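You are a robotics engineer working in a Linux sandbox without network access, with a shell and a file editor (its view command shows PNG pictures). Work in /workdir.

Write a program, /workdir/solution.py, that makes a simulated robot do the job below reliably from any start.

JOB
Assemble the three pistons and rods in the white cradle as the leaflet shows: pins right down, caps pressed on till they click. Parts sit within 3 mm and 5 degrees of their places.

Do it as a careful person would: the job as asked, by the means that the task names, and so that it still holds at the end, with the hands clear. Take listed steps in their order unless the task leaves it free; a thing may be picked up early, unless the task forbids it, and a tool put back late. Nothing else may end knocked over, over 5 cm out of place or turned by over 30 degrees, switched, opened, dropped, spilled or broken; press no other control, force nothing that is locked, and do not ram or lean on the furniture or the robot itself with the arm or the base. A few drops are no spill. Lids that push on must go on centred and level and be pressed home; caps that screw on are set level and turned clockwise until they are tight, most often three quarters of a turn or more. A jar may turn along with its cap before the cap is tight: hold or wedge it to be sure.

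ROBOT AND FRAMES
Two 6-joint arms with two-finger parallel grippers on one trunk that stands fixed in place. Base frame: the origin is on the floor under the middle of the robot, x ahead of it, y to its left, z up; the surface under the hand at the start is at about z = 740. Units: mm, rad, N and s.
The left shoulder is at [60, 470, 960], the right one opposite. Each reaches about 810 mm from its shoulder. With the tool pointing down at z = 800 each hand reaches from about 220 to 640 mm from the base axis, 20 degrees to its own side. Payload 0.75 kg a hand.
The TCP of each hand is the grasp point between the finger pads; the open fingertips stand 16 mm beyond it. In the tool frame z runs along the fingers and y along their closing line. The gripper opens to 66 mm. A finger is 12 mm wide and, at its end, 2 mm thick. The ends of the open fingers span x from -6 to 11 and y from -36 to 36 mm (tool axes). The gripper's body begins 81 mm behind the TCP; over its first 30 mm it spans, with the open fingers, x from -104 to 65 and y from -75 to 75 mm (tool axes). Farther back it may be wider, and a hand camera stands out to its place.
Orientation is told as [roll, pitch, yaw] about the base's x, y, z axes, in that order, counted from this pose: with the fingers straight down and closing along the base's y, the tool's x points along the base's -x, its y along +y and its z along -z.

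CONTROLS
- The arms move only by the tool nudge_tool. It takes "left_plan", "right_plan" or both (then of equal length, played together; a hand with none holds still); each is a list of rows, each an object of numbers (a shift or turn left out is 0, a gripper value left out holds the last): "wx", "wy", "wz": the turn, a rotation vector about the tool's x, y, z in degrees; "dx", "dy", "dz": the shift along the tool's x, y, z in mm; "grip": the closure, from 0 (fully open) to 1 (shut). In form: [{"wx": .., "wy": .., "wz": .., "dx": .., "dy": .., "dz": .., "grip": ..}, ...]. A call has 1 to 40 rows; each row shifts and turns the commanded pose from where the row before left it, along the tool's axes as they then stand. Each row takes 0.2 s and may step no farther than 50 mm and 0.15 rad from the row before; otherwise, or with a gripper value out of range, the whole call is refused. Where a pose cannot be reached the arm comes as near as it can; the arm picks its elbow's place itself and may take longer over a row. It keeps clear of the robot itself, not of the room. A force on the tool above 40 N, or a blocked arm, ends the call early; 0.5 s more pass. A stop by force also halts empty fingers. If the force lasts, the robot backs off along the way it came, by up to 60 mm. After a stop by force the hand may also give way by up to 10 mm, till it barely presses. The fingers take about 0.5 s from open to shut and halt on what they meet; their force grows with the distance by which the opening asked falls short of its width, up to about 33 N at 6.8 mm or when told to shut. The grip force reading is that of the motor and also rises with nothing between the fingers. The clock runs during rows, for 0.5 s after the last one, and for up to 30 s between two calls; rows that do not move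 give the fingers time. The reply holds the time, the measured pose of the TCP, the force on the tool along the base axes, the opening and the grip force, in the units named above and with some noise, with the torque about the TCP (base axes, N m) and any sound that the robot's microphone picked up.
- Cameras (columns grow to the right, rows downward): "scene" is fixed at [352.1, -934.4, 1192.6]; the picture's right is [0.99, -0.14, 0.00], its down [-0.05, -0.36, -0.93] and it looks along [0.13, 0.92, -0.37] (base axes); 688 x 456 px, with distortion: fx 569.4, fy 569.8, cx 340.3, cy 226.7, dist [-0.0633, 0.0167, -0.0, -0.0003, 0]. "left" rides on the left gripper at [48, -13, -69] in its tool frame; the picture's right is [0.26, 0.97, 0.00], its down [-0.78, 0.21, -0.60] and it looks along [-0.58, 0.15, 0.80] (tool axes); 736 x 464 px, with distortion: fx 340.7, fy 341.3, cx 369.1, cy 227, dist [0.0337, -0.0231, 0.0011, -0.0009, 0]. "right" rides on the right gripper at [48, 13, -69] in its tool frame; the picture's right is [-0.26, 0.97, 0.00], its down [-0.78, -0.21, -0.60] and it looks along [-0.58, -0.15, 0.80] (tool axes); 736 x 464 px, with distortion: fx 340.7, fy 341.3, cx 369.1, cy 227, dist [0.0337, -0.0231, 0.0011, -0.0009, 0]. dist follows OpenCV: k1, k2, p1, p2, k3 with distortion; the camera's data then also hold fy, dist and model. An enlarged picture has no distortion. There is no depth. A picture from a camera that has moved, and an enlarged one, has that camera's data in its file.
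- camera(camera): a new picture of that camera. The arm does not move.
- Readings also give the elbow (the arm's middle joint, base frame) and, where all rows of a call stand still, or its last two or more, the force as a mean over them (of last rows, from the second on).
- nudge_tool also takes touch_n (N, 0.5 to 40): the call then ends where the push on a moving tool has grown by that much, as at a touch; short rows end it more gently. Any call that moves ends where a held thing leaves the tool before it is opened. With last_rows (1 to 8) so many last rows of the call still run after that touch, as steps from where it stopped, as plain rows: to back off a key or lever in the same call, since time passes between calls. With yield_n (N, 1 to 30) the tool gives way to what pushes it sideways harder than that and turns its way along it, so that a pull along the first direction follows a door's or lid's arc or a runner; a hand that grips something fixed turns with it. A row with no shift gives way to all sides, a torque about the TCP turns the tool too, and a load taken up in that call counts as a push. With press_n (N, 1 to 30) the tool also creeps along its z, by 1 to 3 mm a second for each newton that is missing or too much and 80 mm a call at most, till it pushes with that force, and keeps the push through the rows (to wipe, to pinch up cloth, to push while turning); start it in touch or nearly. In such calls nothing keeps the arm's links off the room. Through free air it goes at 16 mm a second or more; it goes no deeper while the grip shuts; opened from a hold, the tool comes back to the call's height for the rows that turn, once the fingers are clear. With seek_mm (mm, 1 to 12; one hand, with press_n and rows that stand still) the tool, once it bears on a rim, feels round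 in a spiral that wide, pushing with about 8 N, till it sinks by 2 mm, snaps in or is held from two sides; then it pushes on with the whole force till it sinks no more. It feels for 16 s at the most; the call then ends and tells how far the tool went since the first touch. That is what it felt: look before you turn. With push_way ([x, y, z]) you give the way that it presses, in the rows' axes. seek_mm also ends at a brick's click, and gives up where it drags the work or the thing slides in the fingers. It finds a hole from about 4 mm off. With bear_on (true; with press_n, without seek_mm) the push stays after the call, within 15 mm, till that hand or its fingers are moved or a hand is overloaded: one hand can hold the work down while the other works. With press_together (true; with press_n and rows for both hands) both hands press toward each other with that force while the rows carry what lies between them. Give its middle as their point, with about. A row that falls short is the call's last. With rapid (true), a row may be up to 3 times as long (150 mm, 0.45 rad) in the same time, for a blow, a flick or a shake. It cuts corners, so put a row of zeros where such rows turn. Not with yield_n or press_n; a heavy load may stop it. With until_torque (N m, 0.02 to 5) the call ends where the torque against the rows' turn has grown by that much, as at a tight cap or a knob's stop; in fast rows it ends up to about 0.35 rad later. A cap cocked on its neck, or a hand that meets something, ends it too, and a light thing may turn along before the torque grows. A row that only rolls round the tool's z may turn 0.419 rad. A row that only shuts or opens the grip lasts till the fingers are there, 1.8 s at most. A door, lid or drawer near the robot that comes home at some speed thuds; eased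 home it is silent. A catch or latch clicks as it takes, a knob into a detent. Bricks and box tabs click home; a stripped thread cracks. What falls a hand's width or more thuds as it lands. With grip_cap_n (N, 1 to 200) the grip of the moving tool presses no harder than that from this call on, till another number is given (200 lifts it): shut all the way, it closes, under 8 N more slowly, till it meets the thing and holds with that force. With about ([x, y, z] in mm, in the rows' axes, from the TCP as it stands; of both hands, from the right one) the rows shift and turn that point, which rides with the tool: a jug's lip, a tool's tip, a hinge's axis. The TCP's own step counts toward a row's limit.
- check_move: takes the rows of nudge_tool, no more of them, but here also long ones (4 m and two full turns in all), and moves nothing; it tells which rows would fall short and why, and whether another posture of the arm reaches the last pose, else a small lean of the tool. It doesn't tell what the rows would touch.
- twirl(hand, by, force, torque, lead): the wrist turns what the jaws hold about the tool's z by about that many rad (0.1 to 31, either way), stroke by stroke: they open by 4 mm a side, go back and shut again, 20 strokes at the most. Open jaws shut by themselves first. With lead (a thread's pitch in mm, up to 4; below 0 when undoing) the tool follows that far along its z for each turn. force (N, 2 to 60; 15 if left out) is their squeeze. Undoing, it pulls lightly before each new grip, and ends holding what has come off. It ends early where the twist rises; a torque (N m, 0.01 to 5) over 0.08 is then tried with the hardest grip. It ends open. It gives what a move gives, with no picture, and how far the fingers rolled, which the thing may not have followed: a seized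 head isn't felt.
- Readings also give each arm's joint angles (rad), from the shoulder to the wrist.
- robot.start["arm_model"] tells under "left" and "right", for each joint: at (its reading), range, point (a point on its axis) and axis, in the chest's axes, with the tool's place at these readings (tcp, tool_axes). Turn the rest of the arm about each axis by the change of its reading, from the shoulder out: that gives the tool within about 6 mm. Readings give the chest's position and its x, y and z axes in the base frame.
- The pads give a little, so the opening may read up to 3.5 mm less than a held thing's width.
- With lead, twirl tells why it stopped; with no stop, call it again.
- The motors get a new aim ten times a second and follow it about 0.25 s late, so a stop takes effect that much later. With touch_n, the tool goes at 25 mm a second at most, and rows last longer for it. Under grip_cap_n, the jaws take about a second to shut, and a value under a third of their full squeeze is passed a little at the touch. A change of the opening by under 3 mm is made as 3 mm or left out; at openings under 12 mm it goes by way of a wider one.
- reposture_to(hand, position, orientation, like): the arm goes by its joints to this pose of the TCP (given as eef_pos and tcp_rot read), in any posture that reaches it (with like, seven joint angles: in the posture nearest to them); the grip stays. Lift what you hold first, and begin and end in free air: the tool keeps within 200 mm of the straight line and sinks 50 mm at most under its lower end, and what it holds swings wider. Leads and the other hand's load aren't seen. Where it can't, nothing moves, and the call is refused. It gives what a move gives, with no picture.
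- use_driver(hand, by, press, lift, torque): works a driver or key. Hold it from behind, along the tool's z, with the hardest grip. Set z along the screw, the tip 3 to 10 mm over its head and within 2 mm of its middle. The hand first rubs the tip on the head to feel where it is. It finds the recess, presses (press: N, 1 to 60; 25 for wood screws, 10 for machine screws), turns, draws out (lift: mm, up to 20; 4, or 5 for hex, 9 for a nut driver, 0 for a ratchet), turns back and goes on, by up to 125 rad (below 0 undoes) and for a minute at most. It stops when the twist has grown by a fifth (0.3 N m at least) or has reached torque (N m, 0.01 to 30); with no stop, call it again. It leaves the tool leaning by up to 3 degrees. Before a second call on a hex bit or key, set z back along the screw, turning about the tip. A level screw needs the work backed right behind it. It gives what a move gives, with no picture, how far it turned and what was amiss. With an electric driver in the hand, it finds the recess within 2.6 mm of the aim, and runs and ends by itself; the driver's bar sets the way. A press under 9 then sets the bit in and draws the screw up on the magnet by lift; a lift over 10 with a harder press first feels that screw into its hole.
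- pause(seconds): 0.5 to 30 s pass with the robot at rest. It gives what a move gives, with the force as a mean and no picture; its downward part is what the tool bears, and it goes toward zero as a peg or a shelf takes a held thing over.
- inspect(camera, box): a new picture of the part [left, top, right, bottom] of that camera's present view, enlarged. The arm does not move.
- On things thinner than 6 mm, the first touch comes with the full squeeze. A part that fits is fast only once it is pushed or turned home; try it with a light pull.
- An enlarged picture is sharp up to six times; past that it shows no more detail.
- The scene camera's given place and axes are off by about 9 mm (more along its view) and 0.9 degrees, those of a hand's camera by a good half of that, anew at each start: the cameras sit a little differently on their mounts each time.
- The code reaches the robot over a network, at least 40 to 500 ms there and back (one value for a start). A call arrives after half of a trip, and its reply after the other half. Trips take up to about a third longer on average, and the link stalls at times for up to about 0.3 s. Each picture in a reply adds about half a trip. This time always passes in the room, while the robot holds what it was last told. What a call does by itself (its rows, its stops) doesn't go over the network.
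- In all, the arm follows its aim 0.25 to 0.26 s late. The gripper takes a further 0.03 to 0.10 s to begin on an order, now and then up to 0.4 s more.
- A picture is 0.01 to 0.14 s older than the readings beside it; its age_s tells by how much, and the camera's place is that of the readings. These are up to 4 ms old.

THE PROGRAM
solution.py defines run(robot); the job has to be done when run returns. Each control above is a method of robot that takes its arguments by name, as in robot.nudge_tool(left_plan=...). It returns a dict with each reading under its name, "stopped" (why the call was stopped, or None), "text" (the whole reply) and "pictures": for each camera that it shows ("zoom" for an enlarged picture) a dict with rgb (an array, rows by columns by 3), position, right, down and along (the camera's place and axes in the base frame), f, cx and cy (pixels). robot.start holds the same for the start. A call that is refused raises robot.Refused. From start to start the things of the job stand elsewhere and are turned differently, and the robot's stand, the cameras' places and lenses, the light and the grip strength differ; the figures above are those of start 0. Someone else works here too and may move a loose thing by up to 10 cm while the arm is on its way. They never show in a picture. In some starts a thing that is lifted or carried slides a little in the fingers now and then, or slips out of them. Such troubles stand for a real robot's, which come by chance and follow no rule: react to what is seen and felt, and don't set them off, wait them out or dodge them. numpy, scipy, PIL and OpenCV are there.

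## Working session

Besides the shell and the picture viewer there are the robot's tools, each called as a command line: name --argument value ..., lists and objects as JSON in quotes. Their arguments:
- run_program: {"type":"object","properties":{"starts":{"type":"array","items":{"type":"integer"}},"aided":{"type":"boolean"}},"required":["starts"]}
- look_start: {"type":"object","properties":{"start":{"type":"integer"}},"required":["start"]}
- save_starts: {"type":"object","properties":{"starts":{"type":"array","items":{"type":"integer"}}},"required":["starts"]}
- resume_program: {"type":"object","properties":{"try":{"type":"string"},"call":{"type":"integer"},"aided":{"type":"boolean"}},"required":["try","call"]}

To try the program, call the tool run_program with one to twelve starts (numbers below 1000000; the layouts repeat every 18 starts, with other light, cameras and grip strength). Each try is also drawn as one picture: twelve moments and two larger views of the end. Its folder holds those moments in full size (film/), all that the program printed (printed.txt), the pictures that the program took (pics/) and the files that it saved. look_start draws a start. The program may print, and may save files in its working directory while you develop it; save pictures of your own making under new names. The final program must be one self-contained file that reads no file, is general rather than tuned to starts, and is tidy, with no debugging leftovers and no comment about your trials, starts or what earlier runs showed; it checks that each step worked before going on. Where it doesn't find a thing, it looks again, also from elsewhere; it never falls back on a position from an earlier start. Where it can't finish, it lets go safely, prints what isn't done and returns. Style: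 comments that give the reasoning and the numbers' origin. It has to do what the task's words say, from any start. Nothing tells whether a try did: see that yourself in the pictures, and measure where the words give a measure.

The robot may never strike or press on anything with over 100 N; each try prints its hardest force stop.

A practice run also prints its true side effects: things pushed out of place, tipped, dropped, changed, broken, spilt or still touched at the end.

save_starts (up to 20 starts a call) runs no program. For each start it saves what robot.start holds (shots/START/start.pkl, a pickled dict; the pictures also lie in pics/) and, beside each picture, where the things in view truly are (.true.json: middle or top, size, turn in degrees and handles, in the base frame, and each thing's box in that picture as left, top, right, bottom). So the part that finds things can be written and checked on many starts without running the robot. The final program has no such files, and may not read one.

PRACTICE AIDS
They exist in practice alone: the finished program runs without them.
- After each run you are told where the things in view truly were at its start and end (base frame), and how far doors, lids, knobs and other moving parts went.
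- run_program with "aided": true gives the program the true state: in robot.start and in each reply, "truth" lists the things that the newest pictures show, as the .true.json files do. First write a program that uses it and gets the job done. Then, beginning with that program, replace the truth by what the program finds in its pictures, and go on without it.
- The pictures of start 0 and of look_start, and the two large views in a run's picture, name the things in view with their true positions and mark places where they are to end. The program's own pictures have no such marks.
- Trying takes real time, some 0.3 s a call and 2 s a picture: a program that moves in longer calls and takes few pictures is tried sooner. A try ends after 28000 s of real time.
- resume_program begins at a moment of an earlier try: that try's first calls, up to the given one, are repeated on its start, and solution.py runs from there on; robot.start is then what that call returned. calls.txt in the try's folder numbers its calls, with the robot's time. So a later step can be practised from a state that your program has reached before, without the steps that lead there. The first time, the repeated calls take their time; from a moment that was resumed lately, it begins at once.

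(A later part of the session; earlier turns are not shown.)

```bash
cd /workdir && cat sol/b_shapes.py sol/d_vision.py
```

```text
# ------------------------------------------------------------------------------------------------ shapes
# A solid is (corners, outward triangles, material of each triangle).

WOOD, WHITE, GREEN, IRON, COPPER, SHINY, BLACK, BROWN, FINGER = range(9)


def fan(P):
    """Triangles that fill a plane polygon, found by cutting off its ears."""
    P = P - P.mean(0)
    normal = np.cross(P, np.roll(P, -1, 0)).sum(0)

    def turn(a, b, c):
        return np.cross(b - a, c - a) @ normal

    left, done = list(range(len(P))), []
    while len(left) > 3:
        for k in range(len(left)):
            ear = [left[k - 1], left[k], left[(k + 1) % len(left)]]
            a, b, c = P[ear]
            Q = P[[i for i in left if i not in ear]]
            if turn(a, b, c) > 1e-9 and not ((turn(a, b, Q) > 0) & (turn(b, c, Q) > 0) & (turn(c, a, Q) > 0)).any():
                break
        done.append(ear)
        del left[k]
    return done + [left]


def loft(rings, stuff, hollow=False):
    """The skin through rings of points: with two lids or, if hollow, closing on itself. stuff may go by band."""
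    rings = np.array(rings, float)
    m, n = rings.shape[:2]
    bands = np.broadcast_to(stuff, m if hollow else m - 1)
    F = []
    for j, i in itertools.product(range(len(bands)), range(n)):
        a, b, c, d = j * n + i, j * n + (i + 1) % n, (j + 1) % m * n + (i + 1) % n, (j + 1) % m * n + i
        F += [[a, b, c], [a, c, d]]
    if not hollow:
        F += [t[::-1] for t in fan(rings[0])] + [[i + (m - 1) * n for i in t] for t in fan(rings[-1])]
    V, F = rings.reshape(-1, 3), np.array(F)
    skin = np.repeat(bands, 2 * n)
    return V, (F if np.linalg.det(V[F]).sum() > 0 else F[:, ::-1]), np.r_[skin, [bands[0]] * (len(F) - len(skin))]


def laid(outline, axis, value):
    return np.insert(np.array(outline, float), axis, value, axis=1)


def prism(outline, axis, lo, hi, stuff):
    return loft([laid(outline, axis, lo), laid(outline, axis, hi)], stuff)


def box(x0, x1, y0, y1, z0, z1, stuff):
    return prism([(x0, y0), (x1, y0), (x1, y1), (x0, y1)], 2, z0, z1, stuff)


def arc(radius, first=0.0, last=360.0, n=32, centre=(0, 0)):
    a = np.radians(np.linspace(first, last, n, endpoint=abs(last - first) < 360))
    return radius * np.c_[np.cos(a), np.sin(a)] + centre


def lathe(profile, axis, stuff, centre=(0, 0), n=32, hollow=False):
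    return loft([laid(arc(r, n=n, centre=centre), axis, h) for r, h in profile], stuff, hollow)


def moved(solids, by=(0, 0, 0), flip=(1, 1, 1)):
    return [(V * flip + by, F if np.prod(flip) > 0 else F[:, ::-1], stuff) for V, F, stuff in solids]


def paired(solids, axis=1):
    """The solids and their mirror images."""
    return solids + moved(solids, flip=1 - 2 * np.eye(3)[axis])


class Model:
    """A shape with what the pictures and the clearance checks need: triangles, edges, boxes and skin points."""

    def __init__(self, solids):
        self.tris = np.concatenate([V[F] for V, F, _ in solids])
        self.stuff = np.concatenate([stuff for _, _, stuff in solids]).astype(int)
        self.boxes = np.array([(V.min(0), V.max(0)) for V, _, _ in solids])
        normal = np.cross(self.tris[:, 1] - self.tris[:, 0], self.tris[:, 2] - self.tris[:, 0])
        self.normal = normal / (np.linalg.norm(normal, axis=1, keepdims=True) + 1e-12)
        ends, faces, first = [], [], 0
        for V, F, _ in solids:
            owner = {(f[k - 1], f[k]): first + i for i, f in enumerate(F) for k in range(3)}
            ends += [V[[a, b]] for a, b in owner if a < b]
            faces += [(i, owner[b, a]) for (a, b), i in owner.items() if a < b]
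            first += len(F)
        ends, faces = np.array(ends), np.array(faces)
        bend = (self.normal[faces[:, 0]] * self.normal[faces[:, 1]]).sum(1)
        painted = self.stuff[faces[:, 0]] != self.stuff[faces[:, 1]]
        # Edges are cut into pieces of at most 5 mm, so that a piece is either seen or not.
        kept = np.flatnonzero((bend < 0.9995) | painted)
        count = np.ceil(np.linalg.norm(ends[kept, 1] - ends[kept, 0], axis=1) / 5 + 1e-9).astype(int)
        edge = np.repeat(kept, count)
        self.piece = (ends[edge, 1] - ends[edge, 0]) / np.repeat(count, count)[:, None]
        self.start = ends[edge, 0] + self.piece * np.concatenate([np.arange(c) for c in count])[:, None]
        self.flanks = self.normal[faces[edge]]
        self.sharp = ((bend < 0.85) | painted)[edge]
        skin = np.r_[self.tris.reshape(-1, 3), self.start, self.tris.mean(1)]
        self.skin = skin[np.unique(np.round(skin / 3), axis=0, return_index=True)[1]]
        self.middle = (self.boxes[:, 0].min(0) + self.boxes[:, 1].max(0)) / 2
        self.radius = np.linalg.norm(self.skin - self.middle, axis=1).max()


class Body:
    """A model at a pose in the base frame."""

    def __init__(self, model, at):
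        self.model, self.pose = model, at

    @property
    def middle(self):
        return apply(self.pose, self.model.middle)

    def distance(self, points, most=1000.0):
        """From the nearest of these points to the model's boxes, up to most; below zero inside one."""
        P, (lo, hi) = apply(inv(self.pose), points), self.model.boxes.transpose(1, 0, 2)
        P = P[((P > lo.min(0) - most) & (P < hi.max(0) + most)).all(1), None]
        out = np.maximum(lo - P, P - hi)
        return (np.linalg.norm(np.maximum(out, 0), axis=2) + np.minimum(out.max(2), 0)).min(initial=most)


# ------------------------------------------------------------------------------------------------ fitting shapes
# Everything is measured by laying a model's edges on the edges in a picture.

class View:
    """A picture without distortion."""

    def __init__(self, picture):
        self.rgb = np.asarray(picture["rgb"], np.float32)
        self.f, self.centre = float(picture["f"]), np.array([picture["cx"], picture["cy"]], float)
        self.size = np.array(self.rgb.shape[1::-1])
        self.blurs = {}

    def project(self, P):
        return self.f * P[..., :2] / np.maximum(P[..., 2:], 1.0) + self.centre

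    def rays(self, uv):
        return np.c_[(uv - self.centre) / self.f, np.ones(len(uv))]

    def grid(self):
        """Every third pixel: colours by row and column, and their places as one list."""
        rgb = self.blurred(1)[::3, ::3]
        return rgb, 3.0 * np.indices(rgb.shape[:2]).reshape(2, -1).T[:, ::-1]

    def inside(self, uv, margin=3):
        return ((uv > margin) & (uv < self.size - 1 - margin)).all(-1)

    def blurred(self, stride):
        if stride not in self.blurs:
            self.blurs[stride] = cv2.GaussianBlur(self.rgb, (0, 0), 0.8 * stride)
        return self.blurs[stride]

    def sample(self, uv, stride):
        u, v = np.moveaxis(uv.astype(np.float32), -1, 0)
        return cv2.remap(self.blurred(stride), u, v, cv2.INTER_LINEAR, borderMode=cv2.BORDER_REPLICATE)


class Shot:
    """The views from one place of a camera, and the fingers that stand in them."""

    def __init__(self, at, views, fingers):
        self.pose, self.views, self.fingers = at, views, fingers

    def placed(self, bodies):
        """The bodies as (model, pose in the camera's axes); the fingers come last."""
        return [(b.model, inv(self.pose) @ b.pose) for b in bodies] + [self.fingers]


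def cast(placed, rays):
    """Depth, material, normal and index of what each ray meets first; where it meets nothing, the table."""
    n = len(rays)
    depth, stuff, normal, owner = np.full(n, 1e4), np.full(n, WOOD), np.zeros((n, 3)), np.full(n, -1)
    unit = rays / np.linalg.norm(rays, axis=1, keepdims=True)
    for k, (model, T) in enumerate(placed):
        mine = np.flatnonzero(np.linalg.norm(np.cross(unit, apply(T, model.middle)), axis=1) < model.radius)
        if not len(mine):
            continue
        P, N = apply(T, model.tris), model.normal @ T[:3, :3].T
        off = (N * P[:, 0]).sum(1)
        facing = np.flatnonzero((off < 0) & (P[..., 2].max(1) > 1))
        walls = np.cross(np.roll(P[facing], 1, 1), P[facing]).astype(np.float32)
        R = rays[mine].astype(np.float32)
        r, t = np.nonzero((R @ walls[:, 0].T <= 0) & (R @ walls[:, 1].T <= 0) & (R @ walls[:, 2].T <= 0))
        r, t = mine[r], facing[t]
        z = off[t] / np.minimum((rays[r] * N[t]).sum(1), -1e-9)
        order = np.argsort(-z)
        order = order[z[order] < depth[r[order]]]
        r, t = r[order], t[order]
        depth[r], stuff[r], normal[r], owner[r] = z[order], model.stuff[t], N[t], k
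    return depth, stuff, normal, owner


class Outline:
    """Points on those edges of placed[k] that show in a view, with the material on either side."""

    def __init__(self, view, placed, k, most=400):
        model, T = placed[k]
        A, B = apply(T, model.start), apply(T, model.start + model.piece)
        front = np.einsum("ij,ikj->ik", inv(T)[:3, 3] - model.start, model.flanks) > 0
        ua, ub = view.project(A), view.project(B)
        drawn = ((front[:, 0] != front[:, 1]) | (model.sharp & front[:, 0])) & (A[:, 2] > 15)
        length = np.linalg.norm(ub - ua, axis=1) * drawn * (view.inside(ua) | view.inside(ub))
        run = np.cumsum(length)
        step = max(3.0, run[-1] / (2 * most))
        marks = np.arange(step / 2, run[-1], step)
        i = np.searchsorted(run, marks)
        P = model.start[i] + model.piece[i] * (1 - (run[i] - marks) / length[i])[:, None]
        uv, z = view.project(apply(T, P)), apply(T, P)[:, 2]
        across = (ub - ua)[i][:, ::-1] * (1, -1) / length[i][:, None]
        hits = cast(placed, view.rays(np.r_[uv, uv - across, uv + across]))
        depth, stuff, normal, owner = (a.reshape(3, len(P), *a.shape[1:]) for a in hits)
        # Where two solids of a model meet flush there is nothing to see.
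        flush = ((stuff[1] == stuff[2]) & ((normal[1] * normal[2]).sum(1) > 0.85)
                 & (np.abs(depth[1] - depth[2]) < 2 + 8 * z / view.f))
        seen = view.inside(uv, 6) & (depth[0] > z - 0.4) & (owner[1:] == k).any(0) & ~flush
        self.points, self.across, self.stuff = P[seen], across[seen], stuff[1:, seen].T
        self.border = (owner[1] != owner[2])[seen]
        self.shown = seen.sum() * step * np.median(z) / view.f if seen.any() else 0.0     # mm of edge


def ramp(value, lo, hi):
    return np.clip((value - lo) / (hi - lo), 0, 1)


def likeness(rgb, stuff):
    """How well colours suit materials, 0 to 1; by hue wherever light and exposure may change."""
    total = rgb.sum(-1) + 12
    warm, green = (rgb[..., 0] - rgb[..., 2]) / total, (rgb[..., 1] - rgb[..., 0]) / total
    grey = ramp(warm, 0.22, 0.15) * ramp(green, -0.12, -0.06)
    table = {WOOD: ramp(total, 60, 140) * (0.5 + 0.5 * ramp(warm, 0.06, 0.12)), WHITE: grey * ramp(total, 150, 250),
             GREEN: ramp(green, 0.02, 0.08), IRON: 0.3 + 0.7 * grey, COPPER: ramp(warm, 0.02, 0.15),
             SHINY: np.ones_like(warm), BLACK: ramp(total, 520, 350), BROWN: ramp(warm, 0.08, 0.16),
             FINGER: ramp(total, 360, 260)}
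    return np.choose(np.broadcast_to(stuff, warm.shape), [table[k] for k in sorted(table)])


def colour_steps():
    """For each pair of materials, the way that the colour goes from one to the other; zero where it's not sure."""
    usual = {WOOD: (190, 140, 95), WHITE: (230, 222, 195), GREEN: (55, 120, 95), IRON: (90, 86, 88),
             COPPER: (170, 95, 40), BLACK: (25, 22, 20), BROWN: (105, 62, 38), FINGER: (35, 30, 25)}
    steps = np.zeros((9, 9, 3))
    for a, b in itertools.product(usual, repeat=2):
        steps[a, b] = np.subtract(usual[b], usual[a])
    for warm in (WOOD, BROWN, COPPER):      # iron may shine brighter than these, but never warmer
        steps[IRON, warm], steps[warm, IRON] = (1, 0, -1), (-1, 0, 1)
    for dark in (BLACK, FINGER):
        steps[dark, SHINY], steps[SHINY, dark] = 1, -1
    return steps


STEPS = colour_steps()


def match(view, outline, uv, sigma):
    """For each outline point, how many pixels across it the likeliest edge lies, and its worth from 0 to 1."""
    stride = 1 if sigma < 4 else 2 if sigma < 10 else 4
    reach = int(np.ceil(2.5 * sigma / stride)) + 2
    offsets = np.arange(-reach - 3, reach + 4) * stride
    line = uv[:, None] + offsets[None, :, None] * outline.across[:, None]
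    I = view.sample(line, stride)
    slope = (I[:, 4:-2] - I[:, 2:-4]) / 2
    a, b = outline.stuff.T
    strength = np.linalg.norm(slope, axis=2) * ((slope * STEPS[a, b][:, None]).sum(2) >= 0)
    suits = likeness(I[:, :-6], a[:, None]) * likeness(I[:, 6:], b[:, None]) * view.inside(line[:, 3:-3])
    lo, mid, hi = strength[:, :-2], strength[:, 1:-1], strength[:, 2:]
    # The grain of the pictures gives slopes of up to about 2.5 grey levels a pixel.
    worth = ((mid >= lo) & (mid > hi) & (mid > 2.5)) * mid / (mid + 8) * suits[:, 1:-1]
    offsets = offsets[4:-4]
    i, j = np.arange(len(uv)), np.argmax(worth * np.exp(-0.5 * (offsets / (sigma + 0.5)) ** 2), 1)
    peak = 0.5 * (lo - hi)[i, j] / np.minimum((lo - 2 * mid + hi)[i, j], -1e-6)
    return offsets[j] + stride * np.clip(peak, -0.5, 0.5), worth[i, j]


class Fit:
    """Moves cameras and bodies till the modelled edges lie on the pictured ones.

    loose: {shot or body: how far off it may be, as a spread or covariance in its own axes}; marks: bodies that
    stay, but whose edges hold the cameras; scene: all bodies, for what hides what; reach: how far off the edges may lie, in mm.
    Afterwards, by body: share (of its visible edges that were found) and shown (mm of them); by shot or body:
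    doubt (the covariance of its pose).
    """

    def __init__(self, shots, loose, marks, scene, reach):
        self.slot = {item: slice(6 * i, 6 * i + 6) for i, item in enumerate(loose)}
        first = {item: item.pose for item in loose}
        prior = np.linalg.inv(block_diag(*(c if c.ndim == 2 else np.diag(c ** 2) for c in loose.values())))
        traced = [b for b in scene if b in loose or b in marks]
        # The search narrows by a third each round, to the 0.2 mm by which the models' sharp edges are off.
        rounds = int(np.log(reach / 0.2) / 0.4) + 3
        for n in range(rounds):
            if n in (0, rounds // 2, rounds - 2):
                outlines = [(shot, view, body, Outline(view, shot.placed(scene), scene.index(body)))
                            for shot in shots for view in shot.views for body in traced]
                outlines = [o for o in outlines if len(o[3].points) >= 5]
            rows = [self.rows(*o, max(0.2, reach * np.exp(-0.4 * n))) for o in outlines]
            J, r, worth = (np.concatenate(a) for a in zip(*rows, (np.zeros((0, len(prior))), [], [])))
            off, x = np.concatenate([gap(first[item], item.pose) for item in loose]), np.zeros(len(prior))
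            for _ in range(5):
                # Wrong matches lose their weight; ten neighbouring points count as one measurement.
                weight = worth / (1 + 2 * (r - J @ x) ** 2) ** 2 / 10
                self.info = J.T @ (J * weight[:, None])
                x = np.linalg.solve(self.info + prior, J.T @ (weight * r) - prior @ off)
            for item in loose:
                item.pose = item.pose @ twist(x[self.slot[item]])
        covariance = np.linalg.inv(self.info + prior)
        self.doubt = {item: covariance[s, s] for item, s in self.slot.items()}
        self.shown, found = {b: 0.0 for b in traced}, {b: 0.0 for b in traced}
        for (_, _, body, outline), (J, r, worth) in zip(outlines, rows):
            self.shown[body] += outline.shown
            found[body] += outline.shown * np.mean((worth > 0.15) & (np.abs(r - J @ x) < 1.5))
        self.share = {b: found[b] / max(self.shown[b], 1e-9) for b in traced}
        self.outlines, self.last = outlines, rows

    def rows(self, shot, view, body, outline, reach):
        """One outline's equations, in units of the search's width."""
        T = inv(shot.pose) @ body.pose
        P, n = apply(T, outline.points), outline.across
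        sigma = np.clip(reach * view.f / np.median(P[:, 2]), 0.8, 40)
        r, worth = match(view, outline, view.project(P), sigma)
        g = view.f / P[:, 2:] * np.c_[n, -(n * P[:, :2]).sum(1) / P[:, 2]]
        J = np.zeros((len(P), 6 * len(self.slot)))
        if shot in self.slot:
            J[:, self.slot[shot]] = -np.c_[g, np.cross(P, g)]
        if body in self.slot:
            g = g @ T[:3, :3]
            J[:, self.slot[body]] = np.c_[g, np.cross(outline.points, g)]
        return J / sigma, r / sigma, worth


def search(shot, model, poses, reach, scene=(), keep=4):
    """Slides the model, at each of the poses, up to reach mm across the shot's last view; the best few poses.

    An edge counts for a place as far as it runs the same way as the model's edge, and against it where it
    crosses, so that clutter adds up to nothing.
    """
    view, others = shot.views[-1], shot.placed(scene)
    depth = apply(inv(shot.pose) @ poses[0], model.middle)[2]
    # Shrunk to where a pixel is a 40th of the model's radius, as the poses are only that near the truth.
    scale = min(1.0, 40 * depth / (view.f * model.radius))
    small = cv2.GaussianBlur(cv2.resize(view.rgb, None, fx=scale, fy=scale, interpolation=cv2.INTER_AREA), (0, 0), 0.7)
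    slope = (cv2.Sobel(small, -1, 1, 0) + 1j * cv2.Sobel(small, -1, 0, 1)) / 8
    field = (slope ** 2).sum(2)
    field = field / (np.abs(field) + 60)
    m = int(reach * view.f * scale / max(depth, 20)) + 1
    field = np.pad(cv2.GaussianBlur(np.dstack([field.real, field.imag]).astype(np.float32), (0, 0), 1.2),
                   ((m + 1, m + 1), (m + 1, m + 1), (0, 0)))
    found = []
    for T in poses:
        local = inv(shot.pose) @ T
        outline = Outline(view, [(model, local)] + others, 0, 150)
        if len(outline.points) < 15:
            continue
        uv = np.round((view.project(apply(local, outline.points)) + 0.5) * scale - 0.5).astype(int) + 1
        way = (outline.across @ (1, 1j)) ** 2 * np.where(outline.border, 1.0, 0.5)
        score = sum(field[v:v + 2 * m + 1, u:u + 2 * m + 1] @ np.float32([w.real, w.imag]) for (u, v), w in zip(uv, way))
        v, u = np.unravel_index(np.argmax(score), score.shape)
        middle = apply(local, model.middle)
        slide = np.array([u - m, v - m, 0]) / scale * middle[2] / view.f
        found.append((score[v, u] / np.sqrt(len(uv)), shot.pose @ shift(*slide) @ local))
    return [T for _, T in sorted(found, key=lambda f: -f[0])[:keep]]
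```

```bash
cd /workdir && cat sol/e_arm.py sol/f_cell.py
```

```text
# ------------------------------------------------------------------------------------------------ one arm

class Trouble(Exception):
    """A step went wrong in a way that a new look and a new try may mend."""


# By how much a joint comes to rest beside its aim (rad): sag, and friction against the way it last went. These are
# the means of slow moves to and fro; each arm goes on to learn its own.
SAG = np.array([0, 22, 7, 0, 2, 0]) / 1000
FRICTION = np.array([5.5, 16, 7, 3, 2, 4]) / 1000
STIFFNESS = np.array([80, 250, 250, 45, 90, 30]) * 1000     # N mm a radian: the joints' torque over their lag in pushes
TIP = np.array([4.2, 0, 15.6])          # between the fingers' ends, in the tool's axes


def camera_pose(picture):
    axes = np.c_[picture["right"], picture["down"], picture["along"]]
    return pose(Rotation.from_matrix(axes).as_matrix(), picture["position"])


class Arm:
    """Takes and tells true poses: the readings are off by an angle at each joint, which calibrate() finds."""

    def __init__(self, cell, name):
        self.cell, self.name, self.side = cell, name, SIDE[name]
        self.lens = cell.robot.start["pictures"][name]
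        self.mount = inv(self.read_pose()) @ camera_pose(self.lens)
        self.offset, self.way = np.zeros(6), np.zeros(6)
        self.sag, self.friction = SAG.copy(), FRICTION.copy()
        self.load = self.hold = None        # the part in the fingers, and its pose in the tool's axes
        self.hands = {}
        self.take_up(self.read_joints() - self.sag)

    def read(self, what):
        return self.cell.reading[f"{self.name}_{what}"]

    def read_pose(self):
        return pose(Rotation.from_euler("xyz", self.read("tcp_rot")).as_matrix() @ DOWN, self.read("eef_pos"))

    def read_joints(self):
        """From the pose, which reads ten times finer than the joints' own readings."""
        return backward(self.side, self.read_pose())

    @property
    def joints(self):
        return self.read_joints() + self.offset

    @property
    def tool(self):
        return forward(self.side, self.joints)

    @property
    def opening(self):
        return self.read("gripper_width")

    def hand(self, opening=None):
        """Models of the fingers alone and of the whole hand."""
        opening = round(2 * (self.opening if opening is None else opening)) / 2
        if opening not in self.hands:
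            self.hands[opening] = Model(finger_solids(opening)), hand_model(self.side, opening)
        return self.hands[opening]

    def body(self):
        return Body(self.hand()[1], self.tool)

    def ease(self, T):
        """How far (rad) the joints at this pose stay from their limits and from a straight elbow or wrist."""
        q = (backward(self.side, T) - self.offset).T
        elbow = q[2] + min(0, self.offset[2]) - BEND
        return np.min([elbow, q[4], 2.2 - q[4], 0.2 + 4 * (1.22 - q[1]), 2.2 - abs(q[3]), 3.05 - abs(q[5])], axis=0)

    # -------------------------------------------------------------------------------------------- moving

    def take_up(self, aim):
        """Sets the commanded pose outright; rows are only steps from it."""
        T = forward(self.side, aim)
        turn = Rotation.from_matrix(T[:3, :3] @ DOWN).as_euler("xyz")
        self.cell.call("reposture_to", hand=self.name, position=T[:3, 3].tolist(), orientation=turn.tolist())
        self.aim = aim

    def send(self, aims, grip=None):
        """Commands these joint aims, one row each; steps that might be too long for a row are split."""
        aims = [q for a, b in zip([self.aim, *aims], aims)
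                for q in np.linspace(a, b, int(distance(*(forward(self.side, e) for e in (a, b))) / 40) + 2)[1:]]
        for first in range(0, len(aims), 40):
            batch = aims[first:first + 40]
            poses = [forward(self.side, q) for q in [self.aim, *batch]]
            steps = [gap(A, B) * spread(1, 180 / np.pi) for A, B in zip(poses, poses[1:])]
            rows = [dict(zip(("dx", "dy", "dz", "wx", "wy", "wz"), step.round(5).tolist())) for step in steps]
            if grip is not None:
                rows[0]["grip"] = float(grip)
            reply = self.cell.call("nudge_tool", **{self.name + "_plan": rows})
            stopped = reply["stopped"] or "out of reach" * ("out of reach" in reply["text"])
            self.aim = batch[-1]
            if stopped:
                self.way[:] = 0
                self.take_up(self.read_joints() - self.sag)
                raise Trouble(f"the {self.name} arm was stopped: {stopped}")
        if self.load:
            self.load.pose = self.tool @ self.hold

    def open_to(self, opening):
        self.send([self.aim], grip=1 - opening / 66)

    def bend(self, q, force, point):
        """By how much the joints' aims must lead for the tool to bear with a force at one of its points."""
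        return force @ jacobian(self.side, q, apply(forward(self.side, q), point))[:3] / STIFFNESS

    def neutral(self, q):
        """The aim at which the joints, with the load that they carry, would stay at q even without friction."""
        aim = q - self.offset - self.sag
        if self.load:
            aim = aim + self.bend(q, np.array([0, 0, self.load.kind.weight]), apply(self.hold, self.load.kind.centre))
        return aim

    def relax(self):
        """Takes all push off the tool, which then stays where it is when the fingers open."""
        neutral = self.neutral(self.joints)
        if (np.abs(self.aim - neutral) > self.friction + 0.01).any():
            self.send([neutral + np.clip(self.aim - neutral, -0.5 * self.friction, 0.5 * self.friction)])

    def follow(self, path, speed):
        """Goes through true joint vectors, at up to speed mm a row, easing in and out."""
        start = self.joints
        path = np.array([start, *path])
        poses = [forward(self.side, q) for q in path]
        legs = [distance(A, B) + 1e-6 for A, B in zip(poses, poses[1:])]
        run = np.r_[0, np.cumsum(legs)]
        n = int(np.ceil(1.6 * run[-1] / speed))
        marks = run[-1] * (1 - np.cos(np.pi * np.arange(n + 1) / n)) / 2
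        rows = np.array([np.interp(marks, run, column) for column in path.T]).T
        aims = []
        for step, q in zip(np.diff(rows, axis=0), rows[1:]):
            self.way = np.clip(self.way + step / 0.001, -1, 1)
            aims.append(self.neutral(q) + self.way * self.friction)
        self.send(aims)
        # What the joints that went far enough fell short by tells their sag at this posture.
        moved_far = np.abs(path[-1] - path[max(0, len(path) - 4)]) > 0.02
        self.sag += 0.5 * moved_far * np.clip(self.joints - path[-1], -0.01, 0.01) * (SAG > 0.005)

    def line(self, A, B):
        """True joint vectors along the straight line from one tool pose to another."""
        x, n = gap(A, B), int(distance(A, B) / 10) + 1
        return [backward(self.side, A @ twist(x * i / n)) for i in range(1, n + 1)]

    def creep(self, left, within=0.8, stride=3.0, give=10.0):
        """Goes straight on, in short checked steps, till nothing is left of the way that the function left tells.

        The commanded turn takes effect in steps of about 8 mrad, which shake the fingers by a millimetre or two,
        so only shifts are used. The move ends early when the command has run ahead by give mm, which means that
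        the tool touches something.
        """
        place = self.tool[:3, 3]
        axes = rz(self.bearing(place))      # outward, to the left, up
        whole = left() @ axes
        steps, ahead = int(np.linalg.norm(whole) / stride) + 1, 0.0
        way = np.array([np.sign(whole[0]) if whole[0] < -3 else 1, -self.side * np.sign(self.way[0] + 1e-9),
                        np.sign(whole[2]) if whole[2] > 3 else -1])
        for n in range(1, steps + 7):
            before = left() @ axes
            miss = before - whole * max(0, 1 - n / steps)
            # Shoulder and elbow have 20 and 6 mm of play at the fingers: turning them back does more harm than good.
            due = (miss * way > within * np.array([0.5, 0.5, 1.2])) | (np.abs(miss) > (2.5, 1.2 * within, 4))
            due[:2] &= np.linalg.norm(miss[:2]) > within
            if ahead > give or (n >= steps and not due.any()):
                break
            step = due * miss * (0.7 if n >= steps else 1.0)
            if step[1] * way[1] < 0:
                way[1], self.way[0] = -way[1], -np.sign(self.way[0] + 1e-9)
                step[1] += way[1] * 1.5 * self.friction[0] * np.linalg.norm(place - shoulder(self.side))
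            self.send([backward(self.side, shift(*axes @ step) @ forward(self.side, self.aim))])
            ahead += (step - before + left() @ axes) @ whole / max(np.linalg.norm(whole), 1e-6)
            NOTE('  creep', step, left() @ axes, round(ahead, 1))
        return left()

    def towards(self, place, point=TIP):
        """For creep: the way that a point of the tool still has to a place."""
        return lambda: place - apply(self.tool, point)

    def descend(self, goal, point=TIP, within=0.8):
        """Comes down on a pose steeply from the near side, so that no joint has to turn back on the last stretch."""
        axes = rz(self.bearing(goal[:3, 3]))
        side = np.sign((self.tool[:3, 3] - goal[:3, 3]) @ axes[:, 1] + 1e-9)
        far, near = (shift(*axes @ (-r, t * side, z)) @ goal for r, t, z in ((8, 6, 18), (3, 2.5, 9)))
        self.follow(self.line(self.tool, far) + self.line(far, near), 12)
        return self.creep(self.towards(apply(goal, point), point), within)

    def press(self, way, point, most, done):
        """Pushes along a way, harder by 2 N at each step, till the function done says so or the force is reached.

        The waist is several times softer at the fingers than the other joints, so merely aiming beyond the work
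        would push askew: each joint's aim leads by what its own share of the force takes.
        """
        start = self.tool
        for force in np.arange(2, most + 1, 2):
            if done():
                break
            gone = (apply(self.tool, point) - apply(start, point)) @ way
            q = backward(self.side, shift(*way * gone) @ start)
            lead = self.bend(q, force * way, point)
            self.send([self.neutral(q) + lead + np.clip(lead / 0.005, -1, 1) * self.friction])
            NOTE('press', force, 'gone', apply(self.tool, point) - apply(start, point), 'F', self.read('ft_force'), 'dq', (self.aim - self.read_joints()) * 1000, 'tau', np.r_[self.read('ft_force'), 1000 * np.array(self.read('torque'))] @ jacobian(self.side, self.read_joints(), self.read_pose()[:3, 3]) / 1000, self.cell.heard)
        self.relax()

    def glide(self, goal, speed=12):
        self.follow(self.line(self.tool, goal), speed)

    # -------------------------------------------------------------------------------------------- looking

    def shoot(self, *targets):
        """A view for each target (a place and how many mm across it), or else the whole view."""
        camera, lens = self.tool @ self.mount, self.lens
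        size = np.array(lens["rgb"].shape[1::-1])
        boxes = []
        for place, across in targets or [(apply(camera, (0, 0, 1)), 9)]:
            P = apply(inv(camera), place)
            # Enlarging shows more detail up to six times.
            half = size / 2 * np.clip(across * lens["f"] / max(P[2], 1) / size[1], 1 / 6, 1)
            middle = np.clip(lens["f"] * P[:2] / max(P[2], 1) + (lens["cx"], lens["cy"]), half, size - half)
            box = [int(v) for v in (*(middle - half), *(middle + half))]
            if box not in boxes:
                boxes.append(box)
        views = [View(self.cell.call("inspect", camera=self.name, box=box)["pictures"]["zoom"]) for box in boxes]
        return Shot(camera, views, (self.hand()[0], inv(self.mount)))

    def sight(self, target, azimuth, tilt, distance):
        """The tool pose that shows a place in the upper part of the picture, which the fingers leave free."""
        R = lean(azimuth, tilt)
        ray = self.mount[:3, :3] @ (0, -0.34, 0.94)
        return pose(R, target - R @ (self.mount[:3, 3] + distance * ray))

    def bearing(self, place):
        """The azimuth of a place from this arm's shoulder."""
        way = np.asarray(place) - shoulder(self.side)
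        return np.arctan2(way[1], way[0])


# ------------------------------------------------------------------------------------------------ the workplace

CAMERA_SPREAD = spread(1.2, 0.005)      # of a calibrated hand camera's pose, from the residuals of calibrations


def green_patch(shot):
    """Where on the table the largest patch of green lies, which is the cradle's plate; None if there is none."""
    view = shot.views[0]
    mask = (likeness(view.blurred(1), GREEN) > 0.5).astype(np.uint8)
    mask = cv2.morphologyEx(mask, cv2.MORPH_OPEN, np.ones((3, 3)))
    v, u = np.nonzero(mask)
    if len(u) < 300:
        return None
    P = on_plane(shot, view, np.c_[u, v], TABLE + 7)
    # The leaflet's drawings are green too, but seem to lie farther off than any place that an arm can reach.
    P = P[P[:, 0] < 720]
    return (np.percentile(P, 3, axis=0) + np.percentile(P, 97, axis=0)) / 2 if len(P) > 300 else None


def on_plane(shot, view, uv, height):
    """Where the rays through these pixels come down to a height."""
    rays = view.rays(uv) @ shot.pose[:3, :3].T
    return shot.pose[:3, 3] + rays * ((height - shot.pose[2, 3]) / np.minimum(rays[:, 2], -1e-3))[:, None]


class Cell:
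    """The robot and what is known of the things round it."""

    def __init__(self, robot):
        self.robot, self.reading, self.heard = robot, robot.start, ""
        self.cradle = self.leaflet = None
        self.racks, self.parts = [], []
        self.arms = [Arm(self, name) for name in SIDE]

    def call(self, control, **arguments):
        try:
            reply = getattr(self.robot, control)(**arguments)
        except self.robot.Refused as refusal:
            raise Trouble(f"{control} was refused: {refusal}")
        if "left_eef_pos" in reply:
            self.reading = reply
        self.heard += "".join(line for line in reply["text"].splitlines() if line.startswith("heard"))
        return reply

    def other(self, arm):
        return self.arms[1 - self.arms.index(arm)]

    def things(self):
        return [b for b in (self.cradle, self.leaflet, TRUNK) if b] + self.racks + self.parts

    def scene(self, arm):
        """What may show in a hand's pictures and is modelled well enough to say what it hides."""
        return [self.cradle, *self.parts, self.other(arm).body()]

    def place_cradle(self, T):
        self.cradle = self.cradle or Body(CRADLE, T)
        self.cradle.pose = T
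        self.leaflet = Body(LEAFLET, T @ LEAFLET_PLACE)

    # -------------------------------------------------------------------------------------------- keeping clear

    def clearance(self, points, bodies, most=25.0):
        """The least distance from these points to the table and to these bodies, up to most."""
        least, lo, hi = min(most, points[:, 2].min() - TABLE), points.min(0), points.max(0)
        for body in bodies:
            if least > 0 and np.linalg.norm(np.clip(body.middle, lo, hi) - body.middle) < body.model.radius + least:
                least = body.distance(points, least)
        return least

    def swept(self, arm, path, bodies):
        """The clearance of hand and load at each joint vector of a path."""
        points = arm.hand()[1].skin
        if arm.load:
            points = np.r_[points, apply(arm.hold, arm.load.model.skin)]
        return np.array([self.clearance(apply(forward(arm.side, q), points), bodies) for q in path])

    def routes(self, arm, goal):
        """Ways to a pose: up, across and down again, from the lowest to the highest."""
        for height in (0, 70, 100, 130, 170, 220):
            A, B = (shift(z=max(0, TABLE + height - T[2, 3])) @ T for T in (arm.tool, goal))
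            if min(arm.ease(A), arm.ease(B)) < min(0.15, arm.ease(arm.tool), arm.ease(goal)) - 0.01:
                continue
            qa, qb = backward(arm.side, A), backward(arm.side, B)
            across = np.linspace(qa, qb, int(np.abs(qb - qa).max() / 0.03) + 2)
            yield arm.line(arm.tool, A) + list(across[1:]) + arm.line(B, goal)

    def cross(self, arm, goal):
        """Takes a hand to a pose by the lowest way that keeps 18 mm clear, which is twice what the tool strays."""
        things, ways = [b for b in self.things() if b is not arm.load], []
        for path in self.routes(arm, goal):
            room = self.swept(arm, path, things)
            # Near both ends the way only has to lead away from whatever is close there.
            rise = 2.0 * np.arange(len(path))
            lack = (np.minimum(18, np.minimum(room[0] + rise, room[-1] + rise[::-1]) - 2) - room).max()
            if room.min() > min(room[0], room[-1], 8) - 2:
                ways.append((lack + 0.5 * len(ways), path))
            if lack <= 0:
                break
        if not ways:
            raise Trouble(f"no free way for the {arm.name} hand")
        arm.follow(min(ways, key=lambda w: w[0])[1], 25 if arm.load else 36)

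    def park(self, arm):
        """Hand up and out to its own side."""
        goal = pose(lean(-0.3 * arm.side, 0), (340, 400 * arm.side, 960))
        if np.linalg.norm(arm.tool[:3, 3] - goal[:3, 3]) > 30:
            self.cross(arm, goal)

    def travel(self, arm, goal):
        """Only one arm works at a time, so that the two can't meet."""
        self.park(self.other(arm))
        self.cross(arm, goal)

    def face(self, arm, target, turn=0.0, tilt=0.15, distance=260):
        """Turns a hand's camera on a place, from as near to the wanted stand as the arm reaches with ease."""
        way, things = rz(arm.bearing(target))[:, 0], [b for b in self.things() if b is not arm.load]
        changes = itertools.product(range(0, 200, 15), (0, -0.1, 0.1, -0.2, 0.2, 0.35), (0, 30, 60))
        for back, more, up in sorted(changes, key=lambda c: c[0] + 250 * abs(c[1]) + c[2]):
            goal = shift(*(0, 0, up) - back * way) @ arm.sight(target, arm.bearing(target) - turn * arm.side,
                                                               tilt + more, distance)
            if arm.ease(goal) > 0.3 and self.swept(arm, [backward(arm.side, goal)], things)[0] > 20:
                return self.travel(arm, goal)
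        raise Trouble(f"the {arm.name} camera has no view of a place")

    # -------------------------------------------------------------------------------------------- calibration

    def fit_mount(self, arm, shots):
        """The camera's true place on the hand, from the fingers in its pictures; it is some 3 mm off each way."""
        best = None
        for guess in itertools.product((-3, 3), repeat=3):
            fingers = Body(Model(finger_solids(arm.opening)[::2]), np.eye(4))
            camera = Shot(shift(*guess) @ arm.mount, [s.views[0] for s in shots], (PIN, shift(z=-100)))
            fit = Fit([camera], {camera: spread(5, 0.006)}, [fingers], [fingers], 3.0)
            if best is None or fit.share[fingers] > best[0]:
                best = fit.share[fingers], camera.pose, fit.doubt[camera]
            if best[0] > 0.6:
                break
        return best

    def find_cradle(self, arm):
        """The first sight of the cradle, while the camera's pose is still off by degrees."""
        for y, z in ((20, 960), (120, 1000), (-100, 1000)):
            self.travel(arm, pose(lean(-0.2 * arm.side, 0.1), (400, y * arm.side, z)))
            shot = arm.shoot()
            patch = green_patch(shot)
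            if patch is None:
                continue
            guesses = [pose(rz(yaw), (*patch[:2], TABLE)) @ shift(50) for yaw in np.arange(-0.4, 0.41, 0.04)]
            fits = []
            for T in search(shot, CRADLE, guesses, 70):
                body = Body(CRADLE, T)
                fits.append((Fit([shot], {body: spread(30, 0.1)}, [], [body], 8.0).share[body], body.pose))
            share, T = max(fits, key=lambda f: f[0], default=(0, None))
            if share > 0.5:
                return shot, T
        raise Trouble("the cradle is not to be seen")

    def calibrate(self):
        """Finds each arm's joint offsets and camera mount, and the cradle, from views of the cradle."""
        sights, mounts = [], {}
        for arm in self.arms:
            shot, seen = self.find_cradle(arm)
            if self.cradle is None:
                self.place_cradle(pose(rz(heading(seen)), (*seen[:2, 3], TABLE)))
            share, arm.mount, doubt = self.fit_mount(arm, [shot])
            mounts[arm] = arm.mount, np.linalg.inv(doubt + np.diag(spread(0.2, 0.002) ** 2))
            shot.pose = self.cradle.pose @ inv(seen) @ shot.pose
            # Azimuth beside the bearing, tilt, distance and point of aim: the postures of the work, and some more.
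            views = [None, (0, 0.1, 240, -90, 0), (0.1, 0.6, 200, -30, 45), (-0.7, 0.7, 190, -20, 60),
                     (-0.7, 0.3, 170, -70, 80), (0, 0.75, 180, 0, 10), (0.6, 0.4, 220, -80, 30),
                     (0, 0.35, 160, -120, 0), (-0.5, 0.9, 230, 0, 90), (-0.3, 0.1, 250, -100, 110)]
            for view in views:
                if view:
                    turn, tilt, distance, x, y = view
                    self.face(arm, apply(self.cradle.pose, (x, y * arm.side, LANE)), turn, tilt, distance)
                    shot = arm.shoot()
                few = sum(s[0] is arm for s in sights) < 3
                fit = Fit([shot], {shot: spread(20, 0.05)}, [self.cradle], [self.cradle], 6.0 if few else 2.5)
                if fit.share[self.cradle] > 0.45:
                    sights.append((arm, arm.read_joints(), inv(self.cradle.pose) @ shot.pose,
                                   np.linalg.inv(fit.doubt[shot] + np.diag(spread(0.3, 0.0015) ** 2))))
                    self.solve(sights, mounts)
            if sum(s[0] is arm for s in sights) < 5:
                raise Trouble(f"the {arm.name} arm could not be calibrated")
        return sights

    def solve(self, sights, mounts):
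        """Least squares for the cradle's pose, the offsets and the mounts, over all sights of the cradle so far."""
        level = pose(rz(heading(self.cradle.pose)), (*self.cradle.pose[:2, 3], TABLE))
        for _ in range(4):
            H, b = np.zeros((30, 30)), np.zeros(30)

            def add(columns, J, info, error):
                H[np.ix_(columns, columns)] += J.T @ info @ J
                b[columns] -= J.T @ info @ error

            add(np.r_[:6], np.eye(6), np.diag(spread((50, 50, 1), (1e-4, 1e-4, 0.1)) ** -2), gap(level, self.cradle.pose))
            for arm, first in zip(self.arms, (6, 18)):
                add(np.r_[first:first + 6], np.eye(6), np.diag(spread(0.025, 0.06) ** -2), arm.offset)
                mount, info = mounts.get(arm, (arm.mount, np.eye(6)))
                add(np.r_[first + 6:first + 12], np.eye(6), info, gap(mount, arm.mount))
                for _, q, seen, info in (s for s in sights if s[0] is arm):
                    camera = forward(arm.side, q + arm.offset) @ arm.mount
                    J = np.kron(np.eye(2), camera[:3, :3].T) @ jacobian(arm.side, q + arm.offset, camera[:3, 3])
                    error = gap(self.cradle.pose @ seen, camera)
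                    # A sight that disagrees with the rest counts for less.
                    doubted = info / (1 + error @ info @ error / 30 * (len(sights) > 4))
                    add(np.r_[:6, first:first + 12], np.c_[-adjoint(inv(seen)), J, np.eye(6)], doubted, error)
            x = np.linalg.solve(H, b)
            self.place_cradle(self.cradle.pose @ twist(x[:6]))
            for arm, first in zip(self.arms, (6, 18)):
                arm.offset = arm.offset + x[first:first + 6]
                arm.mount = arm.mount @ twist(x[first + 6:first + 12])
```

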